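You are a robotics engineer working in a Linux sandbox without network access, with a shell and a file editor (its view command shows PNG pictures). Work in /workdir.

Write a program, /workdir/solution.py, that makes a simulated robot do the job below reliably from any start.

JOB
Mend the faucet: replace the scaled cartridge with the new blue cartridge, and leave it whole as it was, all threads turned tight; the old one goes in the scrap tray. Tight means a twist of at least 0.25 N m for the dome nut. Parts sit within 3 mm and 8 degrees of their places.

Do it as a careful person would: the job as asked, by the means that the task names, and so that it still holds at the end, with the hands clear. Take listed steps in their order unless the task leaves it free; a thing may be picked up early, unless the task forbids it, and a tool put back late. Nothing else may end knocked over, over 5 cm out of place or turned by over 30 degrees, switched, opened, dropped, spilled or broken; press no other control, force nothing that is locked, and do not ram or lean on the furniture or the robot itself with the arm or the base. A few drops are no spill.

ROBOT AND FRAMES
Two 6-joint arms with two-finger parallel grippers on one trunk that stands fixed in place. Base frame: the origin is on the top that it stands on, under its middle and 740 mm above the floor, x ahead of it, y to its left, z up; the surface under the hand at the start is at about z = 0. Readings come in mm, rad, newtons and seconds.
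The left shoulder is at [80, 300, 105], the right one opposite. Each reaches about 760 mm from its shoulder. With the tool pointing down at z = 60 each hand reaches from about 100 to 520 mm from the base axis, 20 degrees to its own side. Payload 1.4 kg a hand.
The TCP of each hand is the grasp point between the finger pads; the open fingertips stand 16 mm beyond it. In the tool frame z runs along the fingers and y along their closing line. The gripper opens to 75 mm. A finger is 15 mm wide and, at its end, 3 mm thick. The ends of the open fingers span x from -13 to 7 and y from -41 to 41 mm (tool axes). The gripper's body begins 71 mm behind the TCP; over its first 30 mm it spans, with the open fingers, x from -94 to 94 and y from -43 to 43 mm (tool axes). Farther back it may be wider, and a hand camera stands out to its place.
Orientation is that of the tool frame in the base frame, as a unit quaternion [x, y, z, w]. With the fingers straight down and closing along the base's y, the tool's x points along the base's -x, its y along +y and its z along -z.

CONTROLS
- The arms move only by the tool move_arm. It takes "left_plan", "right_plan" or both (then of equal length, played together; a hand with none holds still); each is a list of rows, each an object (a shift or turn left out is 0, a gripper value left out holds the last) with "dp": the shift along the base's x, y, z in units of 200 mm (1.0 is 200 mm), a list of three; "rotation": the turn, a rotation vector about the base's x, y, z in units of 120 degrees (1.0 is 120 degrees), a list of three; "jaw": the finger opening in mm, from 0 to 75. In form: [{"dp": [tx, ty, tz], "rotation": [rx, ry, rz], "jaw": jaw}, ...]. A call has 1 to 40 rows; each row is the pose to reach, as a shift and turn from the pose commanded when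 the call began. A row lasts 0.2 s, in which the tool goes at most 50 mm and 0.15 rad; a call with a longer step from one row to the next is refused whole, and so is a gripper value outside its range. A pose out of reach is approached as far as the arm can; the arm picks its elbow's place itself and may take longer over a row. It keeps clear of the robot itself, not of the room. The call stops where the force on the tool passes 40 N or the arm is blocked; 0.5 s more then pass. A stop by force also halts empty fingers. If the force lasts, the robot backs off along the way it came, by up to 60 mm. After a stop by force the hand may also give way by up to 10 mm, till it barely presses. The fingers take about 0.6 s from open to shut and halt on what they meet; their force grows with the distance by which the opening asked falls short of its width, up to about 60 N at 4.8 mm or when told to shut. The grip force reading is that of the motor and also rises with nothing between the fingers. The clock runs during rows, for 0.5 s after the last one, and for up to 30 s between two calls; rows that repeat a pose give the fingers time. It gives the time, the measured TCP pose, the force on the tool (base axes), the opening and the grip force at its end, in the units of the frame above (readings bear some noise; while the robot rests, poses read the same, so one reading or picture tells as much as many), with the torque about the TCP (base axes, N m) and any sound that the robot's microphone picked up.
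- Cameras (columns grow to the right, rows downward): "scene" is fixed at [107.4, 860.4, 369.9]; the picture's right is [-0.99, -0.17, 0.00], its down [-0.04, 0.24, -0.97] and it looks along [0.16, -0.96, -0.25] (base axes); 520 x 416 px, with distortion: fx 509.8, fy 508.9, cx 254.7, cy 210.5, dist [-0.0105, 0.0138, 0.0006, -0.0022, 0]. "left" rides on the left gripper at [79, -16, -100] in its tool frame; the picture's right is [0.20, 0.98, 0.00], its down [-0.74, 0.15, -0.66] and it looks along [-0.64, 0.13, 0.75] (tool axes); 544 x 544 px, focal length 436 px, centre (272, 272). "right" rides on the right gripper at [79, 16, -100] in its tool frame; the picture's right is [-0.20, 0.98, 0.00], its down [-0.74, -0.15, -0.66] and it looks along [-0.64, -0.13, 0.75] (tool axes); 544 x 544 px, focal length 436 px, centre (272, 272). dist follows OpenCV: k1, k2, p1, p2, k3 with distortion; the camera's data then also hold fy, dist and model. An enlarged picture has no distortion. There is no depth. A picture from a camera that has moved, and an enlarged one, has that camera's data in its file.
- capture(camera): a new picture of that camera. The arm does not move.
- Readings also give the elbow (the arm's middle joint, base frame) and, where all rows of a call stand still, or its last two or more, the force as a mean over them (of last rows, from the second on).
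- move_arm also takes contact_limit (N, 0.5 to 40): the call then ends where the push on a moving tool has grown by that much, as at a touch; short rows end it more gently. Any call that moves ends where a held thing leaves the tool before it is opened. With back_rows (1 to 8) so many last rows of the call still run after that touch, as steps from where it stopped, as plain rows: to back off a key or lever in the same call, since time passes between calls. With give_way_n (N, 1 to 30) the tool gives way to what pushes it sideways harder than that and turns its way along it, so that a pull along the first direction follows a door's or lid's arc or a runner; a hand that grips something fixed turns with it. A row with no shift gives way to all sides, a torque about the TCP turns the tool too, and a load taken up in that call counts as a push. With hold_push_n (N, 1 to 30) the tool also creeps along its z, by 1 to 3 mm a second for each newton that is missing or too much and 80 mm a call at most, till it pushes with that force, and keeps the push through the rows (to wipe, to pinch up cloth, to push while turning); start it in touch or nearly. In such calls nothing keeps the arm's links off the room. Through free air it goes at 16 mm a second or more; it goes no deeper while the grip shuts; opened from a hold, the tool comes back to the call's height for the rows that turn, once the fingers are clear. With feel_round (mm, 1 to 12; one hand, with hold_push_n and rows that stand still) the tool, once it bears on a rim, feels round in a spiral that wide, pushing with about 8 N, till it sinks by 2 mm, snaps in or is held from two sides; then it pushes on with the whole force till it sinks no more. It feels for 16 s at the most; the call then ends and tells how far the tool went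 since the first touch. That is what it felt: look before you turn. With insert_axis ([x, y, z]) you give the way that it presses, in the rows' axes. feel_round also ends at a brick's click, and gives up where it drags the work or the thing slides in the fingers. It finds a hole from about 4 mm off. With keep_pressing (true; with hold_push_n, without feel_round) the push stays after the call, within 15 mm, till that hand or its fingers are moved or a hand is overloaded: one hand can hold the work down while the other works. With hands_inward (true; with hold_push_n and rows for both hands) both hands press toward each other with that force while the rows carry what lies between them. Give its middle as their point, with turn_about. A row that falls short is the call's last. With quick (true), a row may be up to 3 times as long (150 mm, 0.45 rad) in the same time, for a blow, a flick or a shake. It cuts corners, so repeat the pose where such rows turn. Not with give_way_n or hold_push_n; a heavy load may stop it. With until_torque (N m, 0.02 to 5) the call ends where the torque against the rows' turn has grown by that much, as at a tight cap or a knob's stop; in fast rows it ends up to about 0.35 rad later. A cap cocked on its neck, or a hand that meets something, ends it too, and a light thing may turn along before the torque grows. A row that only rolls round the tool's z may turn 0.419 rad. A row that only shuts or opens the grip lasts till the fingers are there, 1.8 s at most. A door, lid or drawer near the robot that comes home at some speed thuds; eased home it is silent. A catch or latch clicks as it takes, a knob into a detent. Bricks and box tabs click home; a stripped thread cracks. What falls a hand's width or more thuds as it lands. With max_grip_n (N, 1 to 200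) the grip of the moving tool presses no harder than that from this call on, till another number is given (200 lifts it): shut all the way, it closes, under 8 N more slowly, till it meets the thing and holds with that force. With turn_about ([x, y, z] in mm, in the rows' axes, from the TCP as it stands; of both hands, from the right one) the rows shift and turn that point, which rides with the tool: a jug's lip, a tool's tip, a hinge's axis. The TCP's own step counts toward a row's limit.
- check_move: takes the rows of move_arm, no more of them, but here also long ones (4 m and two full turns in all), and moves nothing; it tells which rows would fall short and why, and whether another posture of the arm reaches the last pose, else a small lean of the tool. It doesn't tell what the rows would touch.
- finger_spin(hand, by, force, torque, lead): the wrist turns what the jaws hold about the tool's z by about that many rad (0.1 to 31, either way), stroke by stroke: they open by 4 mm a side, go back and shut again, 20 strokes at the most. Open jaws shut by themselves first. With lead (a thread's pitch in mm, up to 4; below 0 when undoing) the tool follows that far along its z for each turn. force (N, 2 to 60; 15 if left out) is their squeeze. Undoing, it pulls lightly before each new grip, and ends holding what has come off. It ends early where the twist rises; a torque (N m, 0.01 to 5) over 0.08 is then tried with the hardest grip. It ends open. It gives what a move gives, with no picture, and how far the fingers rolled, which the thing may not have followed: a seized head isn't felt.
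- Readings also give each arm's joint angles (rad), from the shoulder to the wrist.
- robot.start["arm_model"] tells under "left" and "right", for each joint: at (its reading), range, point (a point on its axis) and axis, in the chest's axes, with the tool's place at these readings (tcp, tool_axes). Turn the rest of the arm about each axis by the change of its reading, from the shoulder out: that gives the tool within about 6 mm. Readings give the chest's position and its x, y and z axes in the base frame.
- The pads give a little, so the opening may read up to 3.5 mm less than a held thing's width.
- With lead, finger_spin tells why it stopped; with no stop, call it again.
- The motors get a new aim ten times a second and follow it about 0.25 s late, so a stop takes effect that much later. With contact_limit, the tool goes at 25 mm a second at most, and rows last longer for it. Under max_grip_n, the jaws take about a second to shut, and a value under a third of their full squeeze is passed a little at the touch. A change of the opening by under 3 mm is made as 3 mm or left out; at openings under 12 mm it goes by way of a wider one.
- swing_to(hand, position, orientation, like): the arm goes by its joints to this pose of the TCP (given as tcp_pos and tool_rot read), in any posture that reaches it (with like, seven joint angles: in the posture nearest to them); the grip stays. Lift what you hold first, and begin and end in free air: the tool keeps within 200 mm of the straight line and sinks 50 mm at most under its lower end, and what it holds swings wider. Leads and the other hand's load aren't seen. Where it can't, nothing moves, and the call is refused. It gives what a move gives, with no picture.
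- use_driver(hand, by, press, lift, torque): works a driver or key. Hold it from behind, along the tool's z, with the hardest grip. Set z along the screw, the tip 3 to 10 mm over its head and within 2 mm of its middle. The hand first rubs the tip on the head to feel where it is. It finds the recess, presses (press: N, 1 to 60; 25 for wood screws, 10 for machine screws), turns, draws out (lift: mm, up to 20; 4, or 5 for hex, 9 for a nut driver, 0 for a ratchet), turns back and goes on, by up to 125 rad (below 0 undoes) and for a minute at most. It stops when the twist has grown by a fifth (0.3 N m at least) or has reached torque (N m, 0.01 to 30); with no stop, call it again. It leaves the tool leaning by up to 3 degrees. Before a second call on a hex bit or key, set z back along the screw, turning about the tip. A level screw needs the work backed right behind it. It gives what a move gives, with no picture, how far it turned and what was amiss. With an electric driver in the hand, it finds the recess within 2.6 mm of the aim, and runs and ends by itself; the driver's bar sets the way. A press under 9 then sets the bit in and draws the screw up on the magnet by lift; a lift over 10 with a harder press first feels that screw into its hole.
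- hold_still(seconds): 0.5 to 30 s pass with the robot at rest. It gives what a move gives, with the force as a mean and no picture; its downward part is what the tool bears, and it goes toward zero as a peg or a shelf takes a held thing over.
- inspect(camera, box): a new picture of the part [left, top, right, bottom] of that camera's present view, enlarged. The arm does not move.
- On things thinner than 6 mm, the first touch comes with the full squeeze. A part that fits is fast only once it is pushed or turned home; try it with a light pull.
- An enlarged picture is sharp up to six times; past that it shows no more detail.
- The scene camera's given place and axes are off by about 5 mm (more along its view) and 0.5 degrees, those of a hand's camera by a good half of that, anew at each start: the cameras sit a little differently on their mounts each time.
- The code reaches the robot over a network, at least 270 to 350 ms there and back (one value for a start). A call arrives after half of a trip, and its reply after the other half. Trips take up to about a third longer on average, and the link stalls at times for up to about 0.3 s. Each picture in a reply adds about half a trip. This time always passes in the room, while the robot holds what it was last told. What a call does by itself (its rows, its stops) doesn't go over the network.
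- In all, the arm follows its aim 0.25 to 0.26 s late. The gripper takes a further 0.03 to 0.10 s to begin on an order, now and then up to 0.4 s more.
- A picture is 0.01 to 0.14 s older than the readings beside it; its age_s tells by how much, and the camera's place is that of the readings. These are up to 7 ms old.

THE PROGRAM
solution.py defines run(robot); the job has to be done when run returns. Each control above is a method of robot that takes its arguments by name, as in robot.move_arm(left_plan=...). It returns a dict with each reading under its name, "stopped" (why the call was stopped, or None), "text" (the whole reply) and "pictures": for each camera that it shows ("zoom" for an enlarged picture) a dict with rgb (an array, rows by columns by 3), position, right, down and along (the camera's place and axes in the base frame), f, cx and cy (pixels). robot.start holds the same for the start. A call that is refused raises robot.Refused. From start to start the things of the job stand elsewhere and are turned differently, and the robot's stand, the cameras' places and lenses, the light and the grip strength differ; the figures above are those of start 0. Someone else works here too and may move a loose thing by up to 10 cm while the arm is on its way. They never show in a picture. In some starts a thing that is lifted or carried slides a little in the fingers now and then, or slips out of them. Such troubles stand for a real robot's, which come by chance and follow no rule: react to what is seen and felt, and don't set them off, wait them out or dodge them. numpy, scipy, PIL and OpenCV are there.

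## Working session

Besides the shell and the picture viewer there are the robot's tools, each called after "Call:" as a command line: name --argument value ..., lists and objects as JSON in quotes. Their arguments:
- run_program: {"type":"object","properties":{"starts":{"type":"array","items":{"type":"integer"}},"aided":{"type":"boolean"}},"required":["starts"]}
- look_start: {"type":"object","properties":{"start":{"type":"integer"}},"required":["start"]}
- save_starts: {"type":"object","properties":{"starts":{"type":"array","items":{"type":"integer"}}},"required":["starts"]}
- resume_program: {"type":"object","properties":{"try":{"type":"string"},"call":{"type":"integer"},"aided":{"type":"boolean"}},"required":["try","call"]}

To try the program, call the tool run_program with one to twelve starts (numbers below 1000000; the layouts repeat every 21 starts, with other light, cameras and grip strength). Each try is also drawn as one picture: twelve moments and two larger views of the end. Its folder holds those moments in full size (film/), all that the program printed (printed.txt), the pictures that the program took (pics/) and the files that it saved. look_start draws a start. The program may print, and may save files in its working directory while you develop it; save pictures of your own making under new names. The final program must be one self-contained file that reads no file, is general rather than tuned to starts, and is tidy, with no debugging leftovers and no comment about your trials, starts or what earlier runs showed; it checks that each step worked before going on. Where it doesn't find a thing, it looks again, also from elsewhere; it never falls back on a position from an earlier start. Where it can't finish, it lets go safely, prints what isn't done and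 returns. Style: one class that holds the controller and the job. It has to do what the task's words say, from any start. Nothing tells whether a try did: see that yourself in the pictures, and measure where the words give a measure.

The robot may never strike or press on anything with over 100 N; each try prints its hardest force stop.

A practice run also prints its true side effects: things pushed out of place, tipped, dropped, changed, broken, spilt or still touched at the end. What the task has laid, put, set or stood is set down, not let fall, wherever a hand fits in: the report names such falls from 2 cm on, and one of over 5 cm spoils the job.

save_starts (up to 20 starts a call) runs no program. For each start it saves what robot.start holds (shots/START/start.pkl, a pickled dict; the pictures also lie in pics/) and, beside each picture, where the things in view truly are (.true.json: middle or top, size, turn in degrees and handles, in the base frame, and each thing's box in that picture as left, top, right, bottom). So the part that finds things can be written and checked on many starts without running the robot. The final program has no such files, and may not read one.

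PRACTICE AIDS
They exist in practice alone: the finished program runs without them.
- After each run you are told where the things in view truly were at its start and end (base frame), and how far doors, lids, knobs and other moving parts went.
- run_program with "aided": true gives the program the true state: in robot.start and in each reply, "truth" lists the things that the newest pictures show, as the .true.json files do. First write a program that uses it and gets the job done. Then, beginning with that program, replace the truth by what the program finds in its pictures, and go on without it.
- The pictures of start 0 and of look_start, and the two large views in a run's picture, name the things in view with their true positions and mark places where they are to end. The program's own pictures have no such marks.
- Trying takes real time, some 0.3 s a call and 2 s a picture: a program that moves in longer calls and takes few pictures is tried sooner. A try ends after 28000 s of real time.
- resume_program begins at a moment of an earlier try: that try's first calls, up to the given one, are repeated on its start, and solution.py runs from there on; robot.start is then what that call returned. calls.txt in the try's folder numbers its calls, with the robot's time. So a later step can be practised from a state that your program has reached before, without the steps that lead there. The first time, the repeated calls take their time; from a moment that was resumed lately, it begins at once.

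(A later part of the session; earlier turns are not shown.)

```bash
cd /workdir && sed -n 400,770p src/d_job.py
```

```text
        self.carry(arm, up(14) @ P, step=12)
        self.settle(arm, up(14) @ P @ inv(part.held), 5)
        lag = self.carried(arm)[2, 3] - P[2, 3] - 14
        for depth in (-5, -10, -15, -20):
            stopped = self.carry(arm, up(depth) @ P, step=4, free=False, contact_limit=20)
            if stopped or self.carried(arm)[2, 3] - P[2, 3] - depth > np.clip(lag, -1, 2) + 3:
                break
        if self.carried(arm)[2, 3] > P[2, 3] + 15:
            raise Setback(f'the {part.name} does not get down to its place')
        self.bad_places.pop()
        self.release(arm)
        index = self.rest_of(part, P)
        part.pose, part.lost = levelled(part.pose @ inv(part.rests[index])) @ part.rests[index], index > 0
        for station in approach(self.tool(arm))[1::-1]:
            self.line(arm, station)

    def take_from_seat(self, arm, part, grip, height):
        """Pull the lever or the cartridge straight up and off the faucet."""
        self.enlist(arm)
        self.move(arm, part.pose @ grip.pose @ up(-55), jaw=grip.opening)
        self.sight(self.look(arm))
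        self.line(arm, part.pose @ grip.pose, step=8)
        self.sight(self.look(arm))
        self.settle(arm, part.pose @ grip.pose, 1.5)
        self.seize(arm, part, grip)
        for pull in (0, 10, 20):
            self.carry(arm, up(height) @ part.pose, step=4, free=False, push=-pull)
            if self.carried(arm)[2, 3] > part.seat + height - 12:
                return self.withdraw(arm, 22)
        part.seated = True
        self.release(arm)
        raise Setback(f'the {part.name} does not come off')

    def hover(self, arm, P):
        """Bring the held part to P over the faucet, and measure both afresh there."""
        self.carry(arm, P, step=6)
        self.come_down(arm, P @ inv(arm.load.held))
        view = self.look(arm)
        if not self.gauge(view) or np.linalg.norm(untwist(arm.load.held @ arm.load.grip.pose)[3:]) > 0.2:
            raise Setback(f'the {arm.load.name} has shifted in the fingers')
        self.sight(view)

    def enter(self, arm, seat, mouth, depth):
        """Lower the held part by some depth into a mouth that lies so high over its seat, trying round about.

        Returns the seat as the part has found it.
        """
        part, facing = arm.load, spin('z', heading(self.tool(arm)[:3, 0]))
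        for count, (x, y) in enumerate(PECKS):
            if count % 7 == 0:
                self.hover(arm, up(mouth + 7) @ seat)
            over = pose(apply(facing, (x, y, mouth + 3.5))) @ seat
            self.come_down(arm, over @ inv(part.held))
            self.settle(arm, over @ inv(part.held), 0.7, part.held[:3, 3])
            self.carry(arm, up(-3.5 - depth) @ over, step=2.5, free=False)
            if self.carried(arm)[2, 3] < seat[2, 3] + mouth - 0.55 * depth:
                return pose(np.r_[self.carried(arm)[:2, 3], seat[2, 3]], seat[:3, :3])
            self.carry(arm, over, step=4, free=False)
        raise Setback(f'the {part.name} does not go into its place')

    def comes_up(self, arm, T):
        """Try what the fingers hold at T with a light pull, and come back if it stays."""
        self.line(arm, up(9) @ T, step=3, free=False)
        if self.tool(arm)[2, 3] > T[2, 3] + 4.5:
            return True
        self.line(arm, T, step=3, free=False)
        return False

    def is_home(self, part):
        """Look whether a part that was just fitted sits as low as it should, and faces the right way."""
        arm = self.arm
        for choice in range(-1, 3):
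            view = self.look(arm) if choice < 0 else self.look_at(arm, apply(self.faucet, (-10, 0, 115)), 220, choice)
            if view is None or not self.sight(view):
                continue
            seat = self.faucet @ up(part.seat)
            found = max((fit(view, part.shape, up(rise) @ seat, [0.7, 0.7, 4, 0.01, 0.01, 0.15], self.scene(part),
                             REACHES[1:]) for rise in (0, 4, 8)), key=lambda f: f.count * f.share)
            T = turned_to_key(view, part.shape, found.pose) if part is self.new else found.pose
            if found.count > 30 and found.share > 0.4 and T is not None:
                return T[2, 3] < part.seat + 3 and (part is self.nut or abs(heading((inv(seat) @ T)[:3, 0])) < 10)
        return False

    def let_sit(self, part):
        """Let go of a part in its seat, and make sure that it is home."""
        part.seated = True
        self.release(self.arm)
        self.withdraw(self.arm, 55)
        if not self.is_home(part):
            part.seated, part.lost = False, True
            raise Setback(f'the {part.name} does not sit right')

    # ------------------------------------------------------------ the nut's thread

    def nut_pose(self, rise, roll):
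        """The nut so high over its seat, turned so that the wrist that holds it has about this roll."""
        return (pose(self.faucet[:3, 3] + (0, 0, self.nut.seat + rise))
                @ spin('z', self.bearing(self.arm, self.faucet) + roll))

    def roll(self):
        return wrap(heading((self.tool(self.arm) @ inv(NUT_GRIP))[:3, 0]) - self.bearing(self.arm, self.faucet))

    def stroke(self, rise, start, end, step=7, **options):
        """Turn the tool round the faucet's axis from one roll to another."""
        grip = NUT_GRIP if self.arm.load is None else inv(self.nut.held)
        rolls = np.linspace(start, end, int(abs(end - start) / step) + 2)[1:]
        return self.follow(self.arm, [self.nut_pose(rise, roll) @ grip for roll in rolls], free=False, **options)

    def reach_round_nut(self, rise):
        """Lower the open fingers round the nut, and sight the faucet from both ends of a stroke."""
        arm = self.arm
        self.enlist(arm)
        self.move(arm, self.nut_pose(rise + 68, 0) @ NUT_GRIP, jaw=NUT_HOLD.opening)
        self.line(arm, self.nut_pose(rise + 28, 0) @ NUT_GRIP)
        self.sight(self.look(arm))
        self.line(arm, self.nut_pose(rise + 3, 0) @ NUT_GRIP, step=6)
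        for start, end in ((0, STROKE), (STROKE, -STROKE)):
            self.stroke(rise + 3, start, end, step=12)
            self.sight(self.look(arm))

    def check_nut(self):
        away = np.linalg.norm((self.tool(self.arm) @ inv(NUT_GRIP) - self.faucet)[:2, 3])
        if away > 9 or not self.holds(self.arm, NUT_HOLD):
            raise Setback('the fingers have no proper hold of the dome nut')

    def grip_nut(self, rise, roll):
        self.settle(self.arm, self.nut_pose(rise, roll) @ NUT_GRIP, 3)
        self.grip(self.arm, 0)
        self.check_nut()

    def unscrew(self):
        """Undo the nut stroke by stroke till it follows a light pull, and lift it off."""
        arm, nut = self.arm, self.nut
        self.reach_round_nut(nut.undone)
        for _ in range(12):
            self.grip_nut(nut.undone, -STROKE)
            self.stroke(nut.undone + 1, -STROKE, STROKE, until_torque=2 if nut.undone < 3 else 0.6)
            nut.undone = min(nut.undone + 0.75, 4.5)
            self.check_nut()
            if nut.undone > 3.5 and self.comes_up(arm, self.tool(arm)):
                nut.pose = self.tool(arm) @ inv(NUT_GRIP)
                self.seize(arm, nut, NUT_HOLD)
                above = pose(self.faucet[:3, 3]) @ spin('z', heading(nut.pose[:3, 0]))
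                self.carry(arm, up(nut.seat + 32) @ above, step=5)
                return self.carry(arm, up(nut.seat + 72) @ above)
            self.grip(arm, NUT_HOLD.opening)
            self.stroke(nut.undone + 1.5, self.roll(), -STROKE, step=12)
        raise Failure('the dome nut does not come off')

    def hook_on(self, x):
        """Work the held nut over the collar: lower its near side past the edge, draw that in, and level it."""
        arm, seat = self.arm, self.nut_pose(0, STROKE) @ pose((x, 0, 0))
        bearing = self.bearing(arm, seat)
        outward, grip = spin('z', bearing)[:3, 0], inv(self.nut.held)

        def cocked(rise, shift, lean, roll):
            return leaned(pose(outward * shift) @ up(rise) @ seat @ spin('z', roll), bearing, lean) @ grip
        self.come_down(arm, cocked(18, -2.5, 9, -25))
        heights = []
        for start, end, shove in (((16, -3, 9, -25), (11, -3, 9, -25), -2), ((11, -2, 9, -25), (10, 1, 9, -12), 6),
                                  ((10, 1, 9, -12), (6, 1, 0, 0), 6)):
            self.follow(arm, [cocked(*stage) for stage in np.linspace(start, end, 6)], free=False, push=6,
                        shove=shove * outward)
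            heights.append(self.carried(arm)[2, 3])
        self.follow(arm, [cocked(4, 0, 0, 0)] * 2, free=False, push=3)
        x, y, z = (self.carried(arm) - seat)[:3, 3]
        return np.hypot(x, y) < 10 and (z < 7 or z < min(12, heights[0] - self.nut.seat - 3))

    def start_thread(self):
        """Set the held nut on its thread and give it half a turn under a light push."""
        arm, nut = self.arm, self.nut
        self.move(arm, self.nut_pose(72, STROKE) @ inv(nut.held))
        self.hover(arm, self.nut_pose(60, STROKE))
        self.carry(arm, self.nut_pose(32, STROKE), step=6)
        self.hover(arm, self.nut_pose(20, STROKE))
        if not any(self.hook_on(x) for x in (0, 2.5, -2.5)):
            raise Setback('the dome nut does not go over the collar')
        self.stroke(4, STROKE, -STROKE, step=5, push=4, until_torque=0.5)
        nut.seated, nut.undone = True, 3.75
        self.release(arm)

    def pull_tight(self):
        """Roll the wrist on a little at a time till the twist is enough; tells whether it got so far."""
        arm = self.arm
        for _ in range(12):
            self.send(arm, [arm.aim - np.radians(2.5) * arm.axes[5, 2] * np.eye(6)[5]])
            if abs(self.read(arm, 'ft_torque')[2]) > TIGHT:
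                self.steer(arm, [self.joints(arm)], free=False)
                return True
        return False

    def tighten(self):
        """Run the nut down and pull it tight; one that jams early is cocked, and is not forced."""
        arm, nut = self.arm, self.nut
        for _ in range(11):
            self.stroke(nut.undone + 2, self.roll(), STROKE, step=12)
            self.grip_nut(nut.undone + 0.5, STROKE)
            nut.undone = max(nut.undone - 0.75, 0)
            stopped = self.stroke(nut.undone, STROKE, -STROKE, step=5, push=3, until_torque=0.45)
            if stopped and (nut.undone > 1.6 or self.pull_tight()):
                return nut.undone < 1.6
            self.check_nut()
            self.grip(arm, NUT_HOLD.opening)
        return False

    # ------------------------------------------------------------ the steps of the job

    def clear_faucet(self, part):
        """Take a part that has dropped back onto the faucet off it again."""
        if self.on_faucet(part.pose):
            self.locate(part)
        if self.on_faucet(part.pose):
            self.relay(part, lambda P: True, self.arm)

    def remove_lever(self):
        arm, lever = self.arm, self.lever
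        if lever.seated:
            place = self.place_for(arm, lever, lever.grips[0][:1])
            self.take_from_seat(arm, lever, lever.grips[0][0], 34)
            self.set_down(arm, place)
        self.clear_faucet(lever)

    def remove_nut(self):
        if self.nut.seated:
            place = self.place_for(self.arm, self.nut, [NUT_HOLD])
            self.unscrew()
            self.set_down(self.arm, place)
        self.clear_faucet(self.nut)

    def tray_place(self, arm, grip, leans=(0, 12)):
        """A pose for the old cartridge in the tray, or None; a standing one's foot swings outward to reach farther."""
        rest = self.old.rests[grip.rest]
        middle = pose(self.tray.pose[:3, 3] * (1, 1, 0) + (0, 0, 4)) @ spin('z', self.bearing(arm, self.tray.pose))
        places = (middle @ pose((-lean / 2, 0, 0.3 * lean)) @ spin('y', -lean) @ spin('z', yaw) @ rest
                  for lean in (leans[:1] if grip.rest else leans) for yaw in TURNS)
        return next((P for P in places if self.workable(arm, self.old, P, grip, 35)), None)

    def in_tray(self):
        x, y, z = apply(inv(self.tray.pose) @ self.old.pose, (0, 0, 25))
        return abs(x) < 55 and abs(y) < 40 and z < 40

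    def scrap_old(self):
        old, arms = self.old, (self.arm, self.helper)

        def serves(arm, grip):
            return self.tray_place(arm, grip) is not None
        self.locate(self.tray)
        if old.seated:
            arm, grip = self.fitting_hold(old, old.pose, arms, serves) or (self.arm, old.grips[0][0])
            self.take_from_seat(arm, old, grip, 40)
        else:
            self.locate(old)
            if self.in_tray():
                return
            arm = self.fetch(old, serves, sorted(arms, key=lambda a: self.distance_to(a, self.tray.pose)))
        for _ in range(4):
            grip, seen = old.grip._replace(pose=inv(old.held)), self.tray.pose
            place = self.tray_place(arm, grip, (0, 12, 22))
            if place is None:
                break
            self.move(arm, up(55) @ place @ grip.pose @ up(-35))
            if self.still_there(self.tray, arm):
                self.set_down(arm, pose((self.tray.pose - seen)[:3, 3] * (1, 1, 0)) @ place)
                old.lost = True
                self.locate(old)
                if self.in_tray():
                    return
                break
            self.locate(self.tray)
        raise Setback('the old cartridge did not get into the scrap tray')

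    def insert_new(self):
        arm, new = self.arm, self.new
        seat = self.faucet @ up(new.seat)
        self.fetch(new, lambda _, grip: self.workable(arm, new, seat, grip, 42), [arm])
        self.move(arm, up(60) @ seat @ inv(new.held))
        self.hover(arm, up(58) @ seat)
        seat = self.enter(arm, seat, 29, 10)
        for yaw in (0, 4, -4, 8, -8, 0):
            self.carry(arm, seat @ spin('z', yaw), step=3, free=False, push=6)
            if self.carried(arm)[2, 3] < new.seat + 1.5:
                break
        self.carry(arm, seat, free=False, push=14)
        self.let_sit(new)

    def refit_nut(self):
        arm, nut = self.arm, self.nut
        if nut.seated:
            self.reach_round_nut(nut.undone)
        else:
            self.fetch(nut, lambda _, grip: True, [arm])
            self.start_thread()
        tight = self.tighten()
        self.grip(arm, NUT_HOLD.opening)
        self.withdraw(arm, 30)
        self.withdraw(arm, 45)
        if not (tight and self.is_home(nut)):
            self.remove_nut()
            raise Setback('the dome nut did not run down its thread')

    def refit_lever(self):
        arm, lever = self.arm, self.lever
        seat = self.faucet @ up(lever.seat)
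        self.fetch(lever, lambda _, grip: self.workable(arm, lever, seat, grip, 32), [arm])
        self.move(arm, up(50) @ seat @ inv(lever.held))
        self.hover(arm, up(48) @ seat)
        seat = self.enter(arm, seat, 19, 10)
        for push in (8, 18, 25, 32, 40):
            self.carry(arm, seat, step=3, free=False, push=push)
            if 'snap' in self.heard:
                return self.let_sit(lever)
        raise Setback('the lever does not click on')

    def free_hands(self):
        """Set down what is held, and raise the open hands."""
        for arm in self.arms:
            part = arm.load
            if part is not None:
                if self.on_faucet(self.carried(arm)):
                    self.line(arm, up(150 - min(self.carried(arm)[2, 3], 130)) @ self.tool(arm), step=5)
                grips = part.grip._replace(pose=inv(part.held)), part.grip
                self.set_down(arm, self.place_for(arm, part, grips))
            elif self.tool(arm)[2, 3] < 200:
                self.grip(arm, 70)
                with suppress(Setback):
                    self.withdraw(arm, 70)

    def recover(self):
        """After a slip or a miss: free the hands, and look for what has dropped."""
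        self.free_hands()
        for part in self.parts:
            if part.lost and not (part is self.old and self.in_tray()):
                self.locate(part)

    def persist(self, step):
        """Do a step; after a slip or a miss, put things in order and try it again."""
        trouble = None
        for _ in range(14):
            try:
                if trouble is not None:
                    self.recover()
                return step()
            except Setback as error:
                trouble = error
        raise Failure(trouble)

    def stand_back(self):
        self.free_hands()
        for arm in self.arms:
            self.park(arm)

    def work(self):
        steps = [(self.survey, 'find the things'), (self.remove_lever, 'pull the lever off'),
                 (self.remove_nut, 'unscrew the dome nut'), (self.scrap_old, 'put the old cartridge in the scrap tray'),
                 (self.insert_new, 'put the new cartridge in'), (self.refit_nut, 'screw the dome nut on tight'),
                 (self.refit_lever, 'press the lever on'), (self.scrap_old, 'check the scrap tray')]
        try:
            while steps:
                self.persist(steps[0][0])
                del steps[0]
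            print('The faucet is mended.')
        except Exception as reason:
            print(f'Stopped, because {reason}. Not done: ' + '; '.join(words for _, words in steps) + '.')
        for _ in range(3):
            with suppress(Failure):
                return self.stand_back()
        print('The hands could not be cleared away.')
```

```bash
cd /workdir && cat src/c_core.py
```

```text
# ---------------------------------------------------------------- the robot

JOINTS = [0, 1, 3, 4, 5, 6]
DRAG = np.array([7, 13, 16, 14, 15, 15]) / 1000        # rad that friction keeps a joint behind its aim
GIVE = np.array([12, 12, 12, 30, 50, 50]) / 1e6        # rad that a joint yields to 1 N mm
# Expected size of what a calibration finds: joint offsets, the base's and the camera's pose, backlash.
DOUBT = np.r_[0.03, 0.04, 0.04, 0.08, 0.04, 0.04, 30, 30, 12, 0.012, 0.012, 0.01, [0.7] * 3, [0.004] * 3, [0.002] * 6]
# Balls (x, y, z, radius) that cover one shut finger, and the rest of the hand.
FINGER_BALLS = np.array([[0, 2, 11, 5], [-3, 4, -2, 8], [-20, 3, -5, 5], [-35, 3, -20, 5], [-50, 3, -36, 6],
                         [-64, 4, -52, 9], [0, 10, -25, 10], [0, 15, -50, 14], [-40, 10, -55, 20]], float)
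HAND_BALLS = np.array([[x, y, -85, 24] for x in (-70, -40, -5) for y in (-55, 0, 55)] + [[-85, y, -82, 20] for y in (-25, 25)]
                      + [[35, 0, -110, 14], [79, 0, -105, 26], [-44, 0, -130, 42], [-44, 0, -175, 45]], float)
GUARD = 14                                             # what the robot keeps between a hand and its own body
BLOCK = 180                                            # height allowed for what may stand on unseen table
NUT_GRIP = pointing((0, 0, 22)) @ pose((2, 0, 0))
NUT_HOLD = grip_across(NUT_GRIP, 48.5)
STROKE = 92                                            # degrees that the wrist rolls to each side of its middle
TIGHT = 0.75                                           # N m on the nut, the wrist's own friction included
# Where to try a part that misses its seat: along the camera's line of sight, where it judges worst, and across it.
PECKS = sorted(((1.7 * (i + k % 2 / 2), 1.5 * k) for i in range(-3, 4) for k in range(-2, 3)),
               key=lambda p: np.hypot(p[0], 1.6 * p[1]))[:21]
TURNS = sorted(range(-150, 181, 30), key=abs)
CELL = 10
GRID = np.stack(np.meshgrid(np.arange(-200, 800, CELL), np.arange(-700, 700, CELL), [0], indexing='ij'), -1)[:, :, 0]


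class Failure(Exception):
    """The job cannot go on."""


class Setback(Failure):
    """A slip or a miss, after which the step can be tried again."""


class Blocked(Setback):
    """The arm cannot get to where it should."""


class FaucetRepair:
    """The arms' controller and the job."""

    def __init__(self, robot):
        self.robot, self.reply = robot, robot.start
        self.arms = [self.make_arm(hand) for hand in ('left', 'right')]
        self.arm, self.helper = self.arms
        self.faucet, self.anchored, self.heard = None, False, ''
        self.bad_places = []
        self.paper = np.zeros(GRID.shape[:2], bool)
        self.clear = np.zeros(GRID.shape[:2], bool)
        self.heap = np.zeros(GRID.shape[:2])
        self.to_block = np.full(GRID.shape[:2], 1000.0)
        self.make_parts()

    # ------------------------------------------------------------ kinematics

    def make_arm(self, hand):
        start = self.robot.start
        model, chest = start['arm_model'][hand], np.array(start['chest position'])
        axes = np.array(model['axis'])[JOINTS]
        zero = np.array(model['at'])[JOINTS]
        return SimpleNamespace(
            hand=hand, side=1 if hand == 'left' else -1, zero=zero, aim=zero.copy(),
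            limits=np.array(model['range'])[JOINTS] + (0.04, -0.04),
            points=np.array(model['point'])[JOINTS] + chest, axes=axes / np.linalg.norm(axes, axis=1)[:, None],
            home=pose(model['tcp'] + chest, Rotation.from_matrix(np.array(model['tool_axes']).T).as_matrix()),
            mount=fit_mount(start['pictures'][hand], hand, start[hand + '_grip_width']),
            errors=np.zeros(len(DOUBT)), sights=[], sag=np.zeros(6), way=np.zeros(6), adrift=False, load=None)

    def read(self, arm, name):
        return np.array(self.reply[f'{arm.hand}_{name}'])

    def joints(self, arm):
        return self.read(arm, 'joint angles')[JOINTS]

    def chain(self, arm, q):
        """The tool's pose as the robot reckons it, its Jacobian, and the joints' places."""
        R, shift, points, axes = np.eye(3), np.zeros(3), np.empty((6, 3)), np.empty((6, 3))
        for i in range(6):
            points[i], axes[i] = R @ arm.points[i] + shift, R @ arm.axes[i]
            R = R @ cv2.Rodrigues(arm.axes[i] * (q[i] - arm.zero[i]))[0]
            shift = points[i] - R @ arm.points[i]
        T = pose(shift, R) @ arm.home
        return T, np.vstack([np.cross(axes, T[:3, 3] - points).T, axes.T]), points

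    def stand(self, arm, errors):
        return pose(arm.points[0]) @ twist(errors[6:12]) @ pose(-arm.points[0])

    def true_pose(self, arm, q, way=0, errors=None):
        errors = arm.errors if errors is None else errors
        return self.stand(arm, errors) @ self.chain(arm, q + errors[:6] + errors[18:] * way)[0]

    def tool(self, arm):
        return self.true_pose(arm, self.joints(arm), arm.way)

    def eye(self, arm, errors=None):
        """The camera's pose in the tool's frame."""
        return twist((arm.errors if errors is None else errors)[12:18]) @ arm.mount

    def foot(self, arm):
        return (arm.points[0] + arm.errors[6:9]) * (1, 1, 0)

    def distance_to(self, arm, T):
        return np.linalg.norm((T[:3, 3] - self.foot(arm))[:2])

    def bearing(self, arm, T):
        return heading(T[:3, 3] - self.foot(arm))

    def solve(self, arm, T, q):
        scale = np.array([1, 1, 1, 200, 200, 200])
        for _ in range(25):
            now, J, _ = self.chain(arm, q)
            miss, J = gap(T, now) * scale, J * scale[:, None]
            if np.abs(miss).max() < 0.02:
                return q
            step = np.linalg.solve(J.T @ J + 4 * np.eye(6), J.T @ miss)
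            q = q + step / max(1, 2 * np.abs(step).max())
        return None

    def reach(self, arm, T, margin=0.03):
        """Joint readings at which the tool truly is at T, or None where it cannot get."""
        bearing = self.bearing(arm, T @ pose((-44, 0, -186)))
        roll = wrap(heading(leaned(T, heading(T[:3, 2]), tilt(T) - 180)[:3, 1]) - 90 - bearing)
        if abs(roll) > 135:
            return None
        q = np.array([np.radians(bearing) * arm.axes[0, 2], 0.2, 1.5, 1.2, 1.57, np.radians(roll) * arm.axes[5, 2]])
        q = self.solve(arm, inv(self.stand(arm, arm.errors)) @ T, q)
        if q is None:
            return None
        q = q - arm.errors[:6]
        return q if min((q - arm.limits[:, 0]).min(), (arm.limits[:, 1] - q).min()) >= margin else None

    def reach_leaning(self, arm, T, most=45, margin=0.03):
        """As reach, with the tool leaned outward as far as the wrist's limit demands."""
        for angle in np.arange(0, most + 1, 3):
            q = self.reach(arm, leaned(T, self.bearing(arm, T), angle), margin)
            if q is not None:
                return q
        return None

    # ------------------------------------------------------------ keeping clear

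    def scene(self, *without):
        """Poses and shapes of the things that are known and not in a hand."""
        loads = [arm.load for arm in self.arms]
        things = [(p.pose, p.shape) for p in self.parts
                  if p.pose is not None and not any(p is x for x in (*without, *loads))]
        return things if self.faucet is None else [(self.faucet, BODY)] + things

    def fixtures(self):
        return POLE + [(pose(arm.points[0] * (1, 1, 0)), ARM_FOOT) for arm in self.arms]

    def skeleton(self, arm, q):
        """Points along an arm: its foot and upper arm, then its forearm and wrist; and the tool's pose."""
        T, _, joints = self.chain(arm, q + arm.errors[:6])
        stand = self.stand(arm, arm.errors)
        _, shoulder, elbow, wrist, hand, _ = apply(stand, joints)
        upper = np.vstack([np.linspace(self.foot(arm), shoulder, 3), np.linspace(shoulder, elbow, 9)])
        return upper, np.vstack([np.linspace(elbow, wrist, 5), hand]), stand @ T

    def clearance(self, arm, q, jaw=None, contact=None):
        """How near the arm and its load come to the robot, the table and what stands on it.

        In planning for contact with a part, neither that part nor the load nor the other arm counts,
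        and the fingers may come down to the table.
        """
        upper, fore, T = self.skeleton(arm, q)
        finger = FINGER_BALLS + (0, (self.read(arm, 'grip_width') if jaw is None else jaw) / 2, 0, 0)
        balls = [finger, finger * (1, -1, 1, 1), HAND_BALLS]
        if arm.load is not None and contact is None:
            balls.append(np.c_[apply(arm.load.held, arm.load.balls[:, :3]), arm.load.balls[:, 3]])
        balls = np.vstack(balls)
        radii, X = np.r_[balls[:, 3], [42] * len(fore)], np.vstack([apply(T, balls[:, :3]), fore])
        other = self.arms[arm is self.arms[0]]
        *links, hand = self.skeleton(other, self.joints(other))
        links = np.vstack([*links, apply(hand, HAND_BALLS[:, :3])])[:None if contact is None else 3]
        body = min((cdist(X, links).min(1) - radii).min(), (cdist(X[:len(balls)], upper).min(1) - balls[:, 3]).min())
        fingers = np.arange(len(X)) < 2 * len(finger)
        guarded = POLE + [(pose(self.foot(arm)), ARM_PLATE)]
        room = np.min([distance(S, apply(inv(P), X)) for P, S in self.scene(contact)]
                      + [distance(S, apply(inv(P), X)) - GUARD * ~fingers for P, S in guarded], axis=0)
        cells = (X[:, :2] - GRID[0, 0, :2]).T / CELL
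        heap, to_block = (map_coordinates(m, cells, order=1, mode='nearest') for m in (self.heap, self.to_block))
        room = np.minimum(room, np.hypot(to_block, np.maximum(X[:, 2] - BLOCK, 0)))
        height = X[:, 2] + (contact is not None) * np.where(fingers, 7, 2)
        room = np.minimum(room, np.where(heap > 0, 0.6 * (X[:, 2] - heap), height))
        return min((room - radii).min(), 3 * (body - 47))

    def aloft(self, arm, q, height, pull_in=0):
        T = self.true_pose(arm, q)
        inward = spin('z', self.bearing(arm, T))[:3, 0] * pull_in
        return self.reach_leaning(arm, pose(-inward) @ up(max(0, height - T[2, 3])) @ T, margin=0)

    def route(self, arm, goal):
        """Joint waypoints to the goal that keep clear, as low and direct as may be."""
        start = self.joints(arm)
        wanted, best = min(25, self.clearance(arm, start) - 1, self.clearance(arm, goal) - 1), None
        for height, pull_in in ((0, 0), (130, 0), (190, 0), (225, 0), (260, 0), (260, 80), (310, 0)):
            via = [self.aloft(arm, q, height, pull_in) if height else None for q in (start, goal)]
            stops = [q for q in via if q is not None] + [goal]
            room = min(self.clearance(arm, q) for a, b in zip([start] + stops, stops)
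                       for q in np.linspace(a, b, int(np.abs(b - a).max() / 0.07) + 2))
            if best is None or room > best[0] + 1:
                best = room, stops
            if room >= wanted:
                break
        if best[0] < min(wanted, 3) - 3:
            raise Blocked('there is no free way for the arm')
        return best[1]

    # ------------------------------------------------------------ moving

    def call(self, control, **arguments):
        try:
            reply = getattr(self.robot, control)(**arguments)
        except self.robot.Refused as refusal:
            raise Setback(f'the robot refused to move: {refusal}') from refusal
        if 'left_tcp_pos' in reply:
            self.reply = reply
        return reply

    def send(self, arm, aims, jaw=None, **options):
        """Play joint aims as rows short enough for the robot; tells why it stopped, if it did."""
        before, fine, last = self.joints(arm), [], arm.aim
        for aim in np.clip(aims, *arm.limits.T):
            step = self.chain(arm, (last + aim) / 2)[1] @ (aim - last)
            count = int(max(np.linalg.norm(step[:3]) / 36, np.linalg.norm(step[3:]) / 0.125)) + 1
            fine += list(np.linspace(last, aim, count + 1)[1:])
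            last = aim
        self.heard = ''
        for batch in (fine[i:i + 40] for i in range(0, len(fine), 40)):
            origin = self.chain(arm, arm.aim)[0]
            steps = [gap(self.chain(arm, q)[0], origin) for q in batch]
            rows = [dict(dp=list(g[:3] / 200), rotation=list(np.degrees(g[3:]) / 120)) for g in steps]
            if jaw is not None:
                rows[0]['jaw'] = float(jaw)
            reply = self.call('move_arm', **{arm.hand + '_plan': rows}, **options)
            self.heard += ' '.join(line for line in reply['text'].splitlines() if line.startswith('heard'))
            stopped, arm.aim = reply['stopped'], batch[-1]
            short = re.search(r'out of reach.*row (\d+):.*short by ([\d.]+) mm', reply['text'])
            if stopped or short and float(short[2]) > 1.5:
                arm.aim, stopped = self.joints(arm), stopped or 'out of reach'
            elif short:
                arm.aim = batch[min(int(short[1]), len(batch)) - 1]
                stopped = np.abs(arm.aim - fine[-1]).max() > 0.01 and 'out of reach'
            if stopped:
                arm.adrift = True
                break
        stopped = stopped or 'leant on' in reply['text'] and 'it leans on something'
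        moved = self.joints(arm) - before
        arm.way = np.where(np.abs(moved) > 0.004, np.sign(moved), arm.way)
        if arm.load is not None and not self.holds(arm, arm.load.grip):
            part, arm.load = arm.load, None
            part.pose, part.lost = self.tool(arm) @ part.held, True
            raise Setback(f'the {part.name} slipped out of the fingers')
        return stopped

    def holds(self, arm, grip):
        return -4 < self.read(arm, 'grip_width') - grip.width < 5 and self.read(arm, 'grasp_force') > 5

    def lead(self, arm, q, way, force):
        """The aim at which joints that come this way rest at q while the tool exerts this force."""
        weight = (0, 0, 0 if arm.load is None else arm.load.weight)
        return q + arm.sag + DRAG * way + GIVE * (np.add(force, weight) @ self.chain(arm, q)[1][:3])

    def steer(self, arm, path, free=True, push=0, shove=(0, 0, 0), **options):
        """Follow a list of joint readings, allowing for friction; in free air, learn how the arm sags.

        In contact, the tool pushes down with so many N, and shoves sideways with that force.
        """
        steps = np.diff([self.joints(arm), *path], axis=0)
        ways = np.clip(steps * len(path) / 0.01, -1, 1)
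        aims = [self.lead(arm, q, way, np.add(shove, (0, 0, -push))) for q, way in zip(path, ways)]
        stopped = self.send(arm, aims + aims[-1:], **options)
        if not stopped:
            arm.way = np.where(np.abs(ways[-1]) == 1, ways[-1], arm.way)
            if free:
                arm.sag += 0.4 * np.clip(path[-1] - self.joints(arm), -0.015, 0.015) * (np.abs(ways[-1]) == 1)
        return stopped

    def follow(self, arm, poses, **options):
        path = [self.reach_leaning(arm, T, 30, -0.01) for T in poses]
        if any(q is None for q in path):
            raise Setback('a pose is out of reach')
        return self.steer(arm, path, **options)

    def line(self, arm, T, step=10, **options):
        start = self.tool(arm)
        g = gap(T, start)
        count = int(max(np.linalg.norm(g[:3]) / step, np.linalg.norm(g[3:]) / 0.1)) + 1
        return self.follow(arm, [between(start, T, (i + 1) / count) for i in range(count)], **options)

    def travel(self, arm, goal, **options):
        for _ in range(2):
            if arm.adrift:
                with suppress(Setback):
                    self.swing(arm, self.joints(arm))
            stops = self.route(arm, goal)
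            path = [q for a, b in zip([self.joints(arm)] + stops, stops)
                    for q in np.linspace(a, b, int(np.abs(b - a).max() / 0.1) + 2)[1:]]
            stopped = self.steer(arm, path, **options)
            if not stopped:
                return
        raise Blocked(f'the arm was stopped on its way: {stopped}')

    def move(self, arm, T, **options):
        goal = self.reach_leaning(arm, T)
        if goal is None:
            raise Setback('a pose is out of reach')
        self.travel(arm, goal, **options)

    def come_down(self, arm, T):
        """Reach T from a little higher up, always the same way, so that friction and backlash act alike."""
        goal = self.reach_leaning(arm, T, 30, -0.01)
        if goal is None:
            raise Setback('a pose is out of reach')
        down = np.linalg.solve(self.chain(arm, goal)[1], [0, 0, -1, 0, 0, 0])
        run_up = 4 * down + 0.012 * np.where(down < 0, -1, 1)
        self.steer(arm, [goal - run_up], free=False)
        stopped = self.steer(arm, [goal - run_up * share for share in (0.6, 0.3, 0)])
        if stopped:
            raise Setback(f'the arm is held up: {stopped}')

    def settle(self, arm, T, tolerance, point=(0, 0, 0)):
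        """Come down to T again and again, till friction leaves this point of the tool right over its place."""
        sag = arm.sag.copy()
        for attempt in range(8):
            miss = apply(T, point) - apply(self.tool(arm), point)
            if np.linalg.norm(miss / (tolerance, tolerance, max(tolerance, 2.5))) < 1 + attempt / 8:
                return
            if attempt == 7 or attempt and miss[2] < -2.5 and self.read(arm, 'force')[2] > 14:
                break
            self.come_down(arm, T)
        if attempt < 7 or np.linalg.norm(miss) > tolerance + 6:
            arm.sag = sag
            raise Setback('the hand does not get to its place')

    def grip(self, arm, jaw):
        self.send(arm, [arm.aim] * 2, jaw=jaw)

    def swing(self, arm, q):
        """Go to these joint readings in free air; after this the commanded pose is known."""
        T = self.chain(arm, q)[0]
        self.call('swing_to', hand=arm.hand, position=T[:3, 3].tolist(), like=np.insert(q, 2, 0).tolist(),
                  orientation=Rotation.from_matrix(T[:3, :3]).as_quat().tolist())
        arm.aim, arm.adrift = q, False

    def wake(self, arm):
        self.swing(arm, self.reach(arm, pointing(self.foot(arm) + (240, 0, 240), 0, 27)))
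        self.grip(arm, 0)

    def park(self, arm, bearing=65):
        shoulder = pose(self.foot(arm)) @ spin('z', bearing * arm.side)
        self.move(arm, shoulder @ pointing((240, 0, 240), 0, 24))

    # ------------------------------------------------------------ looking and calibrating

    def look(self, arm):
        picture = self.call('capture', camera=arm.hand)['pictures'][arm.hand]
        axes = Rotation.from_matrix(np.array([picture[k] for k in ('right', 'down', 'along')]).T).as_matrix()
        view = make_view(picture)
        view.free = past_fingers(view, arm.mount, self.read(arm, 'grip_width'))
        view.arm, view.way = arm, arm.way.copy()
        q = self.solve(arm, pose(picture['position'], axes) @ inv(MOUNT[arm.hand]), self.joints(arm))
        view.q = self.joints(arm) if q is None else q
        return self.update(view)

    def update(self, view):
        view.camera = self.true_pose(view.arm, view.q, view.way) @ self.eye(view.arm)
        return view

    def viewpoints(self, arm, target, span):
        """Postures that show the target from so far away, the steepest and handiest first."""
        ray = apply(self.eye(arm), np.array([0, -0.3, 1]) * span / 1.044)
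        now, options = self.joints(arm), []
        lowest = 190 if self.faucet is None else 105 if arm.load is None else 150
        for lean in (0, 12, 24, 36):
            for yaw in range(-180, 180, 20):
                T = upright = pointing(target, yaw)
                for _ in range(3):
                    T = leaned(upright, self.bearing(arm, T @ pose((-44, 0, -186))), lean) @ pose(-ray)
                if lowest < T[2, 3] < 165 + 5 * lean and self.distance_to(arm, T) > 130:
                    q = self.reach(arm, T)
                    if q is not None and self.clearance(arm, q) > 25:
                        steepness = ((T @ self.eye(arm))[2, 3] - target[2]) / span
                        effort = lean / 40 + abs(q[5] - now[5]) / 6 + abs(q[0] - now[0]) / 3
                        options.append((effort - 6 * steepness, len(options), q))
        return [q for *_, q in sorted(options)]

    def look_at(self, arm, target, span, choice=0):
        """A view of the target from about that far, or None; another choice gives it from another side."""
        for factor in (1, 0.8, 0.62, 0.48, 1.25):
            options = self.viewpoints(arm, target, span * factor)
            if options:
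                with suppress(Blocked):
                    self.travel(arm, options[choice * len(options) // 3])
                    return self.look(arm)
        return None

    def faucet_shape(self):
        """The faucet's body with the parts that sit on it, in the faucet's frame."""
        return BODY + [s._replace(centre=s.centre + (0, 0, p.seat)) for p in self.parts if p.seated for s in p.shape]

    def in_hand(self, view):
        load = view.arm.load
        return [] if load is None else [(view.camera @ inv(self.eye(view.arm)) @ load.held, load.shape)]

    def sight(self, view, doubt=3, guess=None):
        """Measure the camera's pose against the faucet, and calibrate the arm by it."""
        found = fit(view, self.faucet_shape(), self.faucet if guess is None else guess,
                    [doubt] * 3 + [doubt / 150] * 3, self.in_hand(view), REACHES if doubt > 3 else REACHES[2:])
        if found.count < (60 if doubt > 3 else 40) or found.share < 0.42:
            return False
        if self.faucet is None:
            self.faucet = levelled(found.pose)
        spread = np.linalg.inv(found.information + 1e-6 * np.eye(6))
        view.arm.sights.append((view.q, view.way, inv(view.camera) @ found.pose, spread))
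        self.calibrate(view.arm, view.q)
        self.update(view)
        return True

    def calibrate(self, arm, near):
        """Fit the arm's errors to its sights, those from postures like this one counting most.

        In its first posture the tool is about where it is read. Until one arm is calibrated, the faucet's
        own place is fitted too.
        """
        weights, slack = [], np.array([40, 40, 0, 0, 0, 0.15]) * (not self.anchored)
        for q, _, _, spread in arm.sights:
            floor = np.array([0.3] * 3 + [0.002] * 3) * (1 + 7 * min(np.abs(q - near).max(), 1))
            weights.append(np.linalg.cholesky(np.linalg.inv(spread + np.diag(floor ** 2))).T)

        def misses(x):
            errors, faucet = x[6:] * DOUBT, self.faucet @ twist(x[:6] * slack)
            eye = self.eye(arm, errors)
            at_home = (self.true_pose(arm, arm.zero, 0, errors) - arm.home)[:3, 3] / 5
            return np.concatenate([x, at_home] + [W @ untwist(inv(self.true_pose(arm, q, way, errors) @ eye @ T) @ faucet)
                                                  for (q, way, T, _), W in zip(arm.sights, weights)])
        x = least_squares(misses, np.r_[np.zeros(6), arm.errors / DOUBT], max_nfev=5).x
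        arm.errors, self.faucet = x[6:] * DOUBT, self.faucet @ twist(x[:6] * slack)
        for part in self.parts:
            if part.seated:
                part.pose = self.faucet @ up(part.seat)

    def sight_afresh(self, view):
        """As sight, for an arm that is not yet calibrated: the faucet is searched for in the picture."""
        guesses = [T @ up(-self.lever.seat) for T in guess_by_dots(view, self.lever.seat) if self.lever.seated]
        if self.faucet is not None:
            guesses += [pose((x, y, 0)) @ self.faucet for x in range(-36, 37, 12) for y in range(-36, 37, 12)]
        shape = self.faucet_shape()
        guesses.sort(key=lambda T: -compare(view, shape, T).gain)
        return any(self.sight(view, 15, T) for T in guesses[:3])

    def enlist(self, arm):
        """Clear the other arm away, and calibrate this one if that has not been done."""
        for other in self.arms:
            if other is not arm and other.side * self.bearing(other, self.tool(other)) < 50:
                self.park(other)
        for attempt, roll in enumerate((1.7, -1.7, -0.7, 0.8) * 2):
            if len(arm.sights) >= 5:
                return
            options = self.viewpoints(arm, apply(self.faucet, (-20, 0, 110)), 270 if attempt % 4 < 2 else 235)
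            if options:
                self.travel(arm, min(options, key=lambda q: abs(q[5] - roll)))
                view = self.look(arm)
                if len(arm.sights) < 2 or not self.sight(view, 8):
                    self.sight_afresh(view)
        if len(arm.sights) < 4:
            raise Failure(f'the {arm.hand} camera does not make out the faucet')
```

```bash
cd /workdir/dev && cat seg.sh && ./seg.sh 055 760 945 | cut -c1-200 | grep -v "^ *sight\|gauge" | head -90
```

```text
#!/bin/sh
# seg.sh RUN FROM TO : dbg lines between two call numbers
awk -v a=$2 -v b=$3 '{n=""; for(i=1;i<=NF&&i<=4;i++) if($i ~ /^[0-9]+:?$/ && !($1=="settle" && i==2)) {n=$i+0; break}; if($1=="settle"){match($0,/\] [0-9]+ /); n=substr($0,RSTART+2,RLENGTH-3)+0}; if(n!="") cur=n; if(cur>=a&&cur<=b) print}' /workdir/runs/$1*/dbg.txt | grep -v "^> locate\|^> room\|^> fetch" | sed -E 's/lag5.*//; s/array//g; s/ +/ /g' | cut -c1-${4:-190}
 spot 763 lever False [(23, 0.11, 0, 0.2, -5490)] 
 spot 765 lever False [(58, 0.37, 0, 0.14, 442), (56, 0.35, 0, 0.14, 490)] 
 spot 767 lever False [(17, 0.31, 0, 0.11, 483), (4, 0.04, 2, 0.18, 645)] 
 spot 770 lever False [(131, 0.93, 3, 0.08, 949), (130, 0.91, 4, 0.04, 947)] 
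 spot 773 lever False [(0, 0.0, 0, 0.03, -236)] 
 spot 775 lever False [(60, 0.26, 2, 0.19, 30), (59, 0.28, 2, 0.16, 63)] 
 spot 777 lever False [(21, 0.4, 1, 0.32, 313), (15, 0.27, 1, 0.29, 333)] 
 spot 779 lever True [(153, 0.78, 4, 0.03, 1299), (150, 0.77, 4, 0.03, 1317)] (([192.3, -83.6, 22.6]), 4, 'err [-3.5 -0.5 0.6] tilt 90/90')
 spot 781 lever True [(170, 0.89, 4, 0.07, 2260), (170, 0.89, 4, 0.07, 2244)] (([188.7, -83.1, 26.2]), 4, 'err [-6.9 0.1 6.8] tilt 90/90')
 spot 783 dome nut True [(130, 0.84, 2, 0.03, 1107), (123, 0.74, 2, 0.03, 1105)] (([396.5, 154. , 32.8]), 2, 'err [-0.5 -0.6 1.2] tilt 167/163')
 spot 785 dome nut True [(129, 0.72, 2, 0.03, 1602), (72, 0.4, 2, 0.03, 1590)] (([395.1, 155.7, 32.9]), 2, 'err [-2. 0.9 1.3] tilt 166/163')
 spot 787 new cartridge True [(186, 0.74, 1, 0.13, 3371), (185, 0.74, 1, 0.13, 3362)] (([180.2, 211.9, 17.5]), 1, 'err [-1.7 0.1 3. ] tilt 90/90')
== dropped lever at [-39.6 -34.6 162.2] lies [-160.1 -157.3 22. ] 90 rest 4 err [-6.9 0.1 6.8] tilt 90/90
 spot 789 new cartridge True [(186, 0.74, 1, 0.14, 3214), (184, 0.73, 1, 0.14, 3217)] (([179.9, 211.8, 17.5]), 1, 'err [-2. -0.1 3. ] tilt 90/90')
> relay 789 t=2732.4 new cartridge
 grip 791 l new cartridge rest 1 shift w34.5 o56.5 slant 18 to -150 at [179.9 211.8 17.5]
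> pick_up 791 t=2739.1 new cartridge
 there 793 new cartridge True 196 0.70 m0.08 err [-5. -0.1 3. ] tilt 90/90
 there 795 new cartridge True 192 0.71 m0.07 err [-4.3 -0.3 3. ] tilt 90/90
 settle 1 [0.2 0.7 1.4] 798 l tool [-141. 142. 26.6] yaw 92 tilt 162.1 F [0.3 0. 4.4] tz -0.02 w 56.8 g 0.0
> set_down 801 t=2755.9
 go 806 l load [ 13.1 258.6 17.6] yaw 1 tilt 89.4 F [-1.7 0.6 2.9] tz 0.02 w 33.7 g 49.9 | true [ 35.2 231.2 -17. ] yaw 124 tilt 91 {'contact_limit': 20} 
 spot 812 new cartridge True [(208, 0.72, 1, 0.09, 2437), (206, 0.72, 1, 0.09, 2420)] (([335.4, 355.4, 17.5]), 1, 'err [-1.3 0.5 3. ] tilt 90/90')
 spot 814 new cartridge True [(199, 0.79, 1, 0.05, 2749), (197, 0.78, 1, 0.05, 2757)] (([334. , 356.6, 17.5]), 1, 'err [-3.7 1. 3. ] tilt 90/90')
> relay 814 t=2795.4 new cartridge
 grip 816 l new cartridge rest 1 shift w34.5 o56.5 slant 45 to -64 at [334. 356.6 17.5]
> pick_up 816 t=2802.0 new cartridge
 there 818 new cartridge True 149 0.80 m0.07 err [-0.8 -1.8 3. ] tilt 90/90
 there 820 new cartridge True 123 0.74 m0.09 err [ 0.5 -2.8 3. ] tilt 90/90
 settle 0 [-0.2 0.7 2. ] 821 l tool [ 26.3 240.8 23. ] yaw 126 tilt 134.9 F [-0.1 0.4 0.8] tz -0.02 w 56.8 g 0.1
> set_down 824 t=2818.4
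 go 828 l load [ 10. 258.6 17.2] yaw 4 tilt 89.8 F [-0.5 -0.4 5.8] tz -0.01 w 33.7 g 50.0 | true [ 29.1 235.2 -17. ] yaw 126 tilt 90 {'contact_limit': 20} 
 spot 834 new cartridge True [(174, 0.7, 1, 0.06, 1498), (173, 0.7, 1, 0.06, 1502)] (([328.8, 359.7, 17.5]), 1, 'err [-2.3 0.6 3. ] tilt 90/90')
 spot 836 new cartridge True [(186, 0.78, 1, 0.06, 2636), (184, 0.78, 1, 0.07, 2600)] (([329.3, 359.6, 17.5]), 1, 'err [-1.6 0.6 3. ] tilt 90/90')
> relay 836 t=2842.6 new cartridge
 grip 838 l new cartridge rest 1 shift w34.5 o56.5 slant 45 to -64 at [329.3 359.6 17.5]
> pick_up 838 t=2849.6 new cartridge
 there 840 new cartridge True 142 0.78 m0.07 err [-0.5 -1.7 3. ] tilt 90/90
 there 842 new cartridge True 124 0.73 m0.09 err [-0. -2.3 3. ] tilt 90/90
 settle 0 [ 0.1 -0.1 0.6] 843 l tool [ 20. 244.4 21.7] yaw 126 tilt 134.7 F [-0.1 0.8 0.9] tz -0.04 w 56.8 g 0.1
> set_down 846 t=2865.2
 go 850 l load [ 10.6 258.2 17.4] yaw -3 tilt 89.8 F [-0.8 1.4 6.8] tz -0.03 w 33.7 g 50.2 | true [ 30.1 234.2 -17. ] yaw 126 tilt 90 {'contact_limit': 20} 
 spot 856 new cartridge True [(180, 0.73, 1, 0.06, 1439), (178, 0.72, 1, 0.06, 1495)] (([329.2, 358.5, 17.5]), 1, 'err [-2.8 0.5 3. ] tilt 90/90')
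 spot 858 new cartridge True [(178, 0.75, 1, 0.06, 2615), (176, 0.74, 1, 0.07, 2599)] (([330.1, 357.6, 17.5]), 1, 'err [-1.6 -0.3 3. ] tilt 90/90')
> relay 858 t=2889.4 new cartridge
 grip 860 l new cartridge rest 1 shift w34.5 o56.5 slant 45 to -63 at [330.1 357.6 17.5]
> pick_up 860 t=2896.6 new cartridge
 there 862 new cartridge True 140 0.77 m0.06 err [-1. -1.8 3. ] tilt 90/90
 there 864 new cartridge True 121 0.72 m0.08 err [-0.1 -3.1 3. ] tilt 90/90
 settle 0 [-0. 0.4 1.7] 865 l tool [ 20.7 243.1 22.7] yaw 127 tilt 134.6 F [-0.3 0.9 1.1] tz -0.03 w 56.8 g 0.0
> set_down 868 t=2912.6
 go 872 l load [ 10.2 259.1 17.4] yaw 24 tilt 89.8 F [-0.8 0.7 4.5] tz 0.00 w 33.7 g 49.9 | true [ 30.1 236.2 -17. ] yaw 126 tilt 90 {'contact_limit': 20} 
 spot 878 new cartridge True [(177, 0.72, 1, 0.06, 1469), (174, 0.69, 1, 0.06, 1460)] (([329.5, 360.3, 17.5]), 1, 'err [-2.8 0. 3. ] tilt 90/90')
 spot 880 new cartridge True [(178, 0.76, 1, 0.07, 2450), (177, 0.75, 1, 0.07, 2463)] (([329.7, 359.7, 17.5]), 1, 'err [-2.3 -0.4 3. ] tilt 90/90')
> relay 880 t=2937.2 new cartridge
 grip 882 l new cartridge rest 1 shift w34.5 o56.5 slant 45 to -64 at [329.7 359.7 17.5]
> pick_up 882 t=2944.7 new cartridge
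 there 884 new cartridge True 140 0.78 m0.07 err [-1.1 -2.4 3. ] tilt 90/90
 there 886 new cartridge True 116 0.69 m0.08 err [-0.2 -3.1 3. ] tilt 90/90
 settle 0 [-0.3 0.6 1.2] 887 l tool [ 20.5 245.4 22.2] yaw 126 tilt 134.4 F [0.1 0.4 1. ] tz -0.04 w 56.8 g 0.0
> set_down 890 t=2960.3
 go 894 l load [ 9.9 258.4 17.7] yaw 6 tilt 89.8 F [-0.6 0.5 4.9] tz -0.01 w 33.7 g 49.7 | true [ 29.1 235.2 -17. ] yaw 125 tilt 90 {'contact_limit': 20} 
 spot 900 new cartridge True [(180, 0.71, 1, 0.06, 1494), (180, 0.71, 1, 0.06, 1465)] (([328.7, 359.4, 17.5]), 1, 'err [-2.7 0. 3. ] tilt 90/90')
 spot 902 new cartridge True [(185, 0.79, 1, 0.07, 2511), (185, 0.79, 1, 0.06, 2512)] (([329.5, 358.4, 17.5]), 1, 'err [-1.7 -0.8 3. ] tilt 90/90')
> relay 902 t=2984.6 new cartridge
 grip 904 l new cartridge rest 1 shift w34.5 o56.5 slant 45 to -64 at [329.5 358.4 17.5]
> pick_up 904 t=2991.8 new cartridge
 there 906 new cartridge True 140 0.78 m0.07 err [-0.9 -1.9 3. ] tilt 90/90
 there 908 new cartridge True 124 0.73 m0.09 err [-0.2 -3.8 3. ] tilt 90/90
 settle 0 [-0.1 0.5 1. ] 909 l tool [ 19.8 243.6 22.1] yaw 125 tilt 134.5 F [-0.4 -0.2 1.3] tz -0.02 w 56.8 g 0.0
> set_down 912 t=3008.0
 go 916 l load [ 7.4 258.1 18.7] yaw 158 tilt 90.3 F [-0.2 1.1 9.2] tz 0.02 w 33.7 g 50.1 | true [ 28. 234.1 -11. ] yaw 134 tilt 80 {'contact_limit': 20} 
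 spot 922 new cartridge True [(175, 0.73, 1, 0.06, 1462), (175, 0.73, 1, 0.06, 1457)] (([331.5, 359.7, 17.5]), 1, 'err [-3.2 -0.2 2. ] tilt 90/90')
 spot 924 new cartridge True [(186, 0.79, 1, 0.06, 2658), (186, 0.78, 1, 0.06, 2659)] (([331.7, 359.3, 17.5]), 1, 'err [-2.6 -0.3 2. ] tilt 90/90')
> relay 924 t=3032.0 new cartridge
 grip 926 l new cartridge rest 1 shift w34.5 o56.5 slant 45 to -68 at [331.7 359.3 17.5]
> pick_up 926 t=3040.1 new cartridge
 there 928 new cartridge True 138 0.78 m0.07 err [-1.7 -2.2 2. ] tilt 90/90
 there 930 new cartridge True 119 0.70 m0.08 err [-1.2 -3.2 2. ] tilt 90/90
 settle 0 [-0. 1.3 0.6] 931 l tool [ 20.9 244.8 21.6] yaw 121 tilt 134.8 F [-0.7 1.1 1.3] tz -0.01 w 56.8 g 0.0
> set_down 934 t=3056.5
 go 938 l load [ 9. 257.4 17.4] yaw -83 tilt 89.7 F [-1. 0.4 5.1] tz 0.00 w 33.7 g 49.7 | true [ 29.1 234.2 -17. ] yaw 126 tilt 90 {'contact_limit': 20} 
X fetch 942: Failure('the new cartridge cannot be brought into a handy position')
== FAILED new cartridge 1 942 Failure('the new cartridge cannot be brought into a handy position') [ 24.9 234.7 16. ] 90
> recover 942 t=3070.8
```

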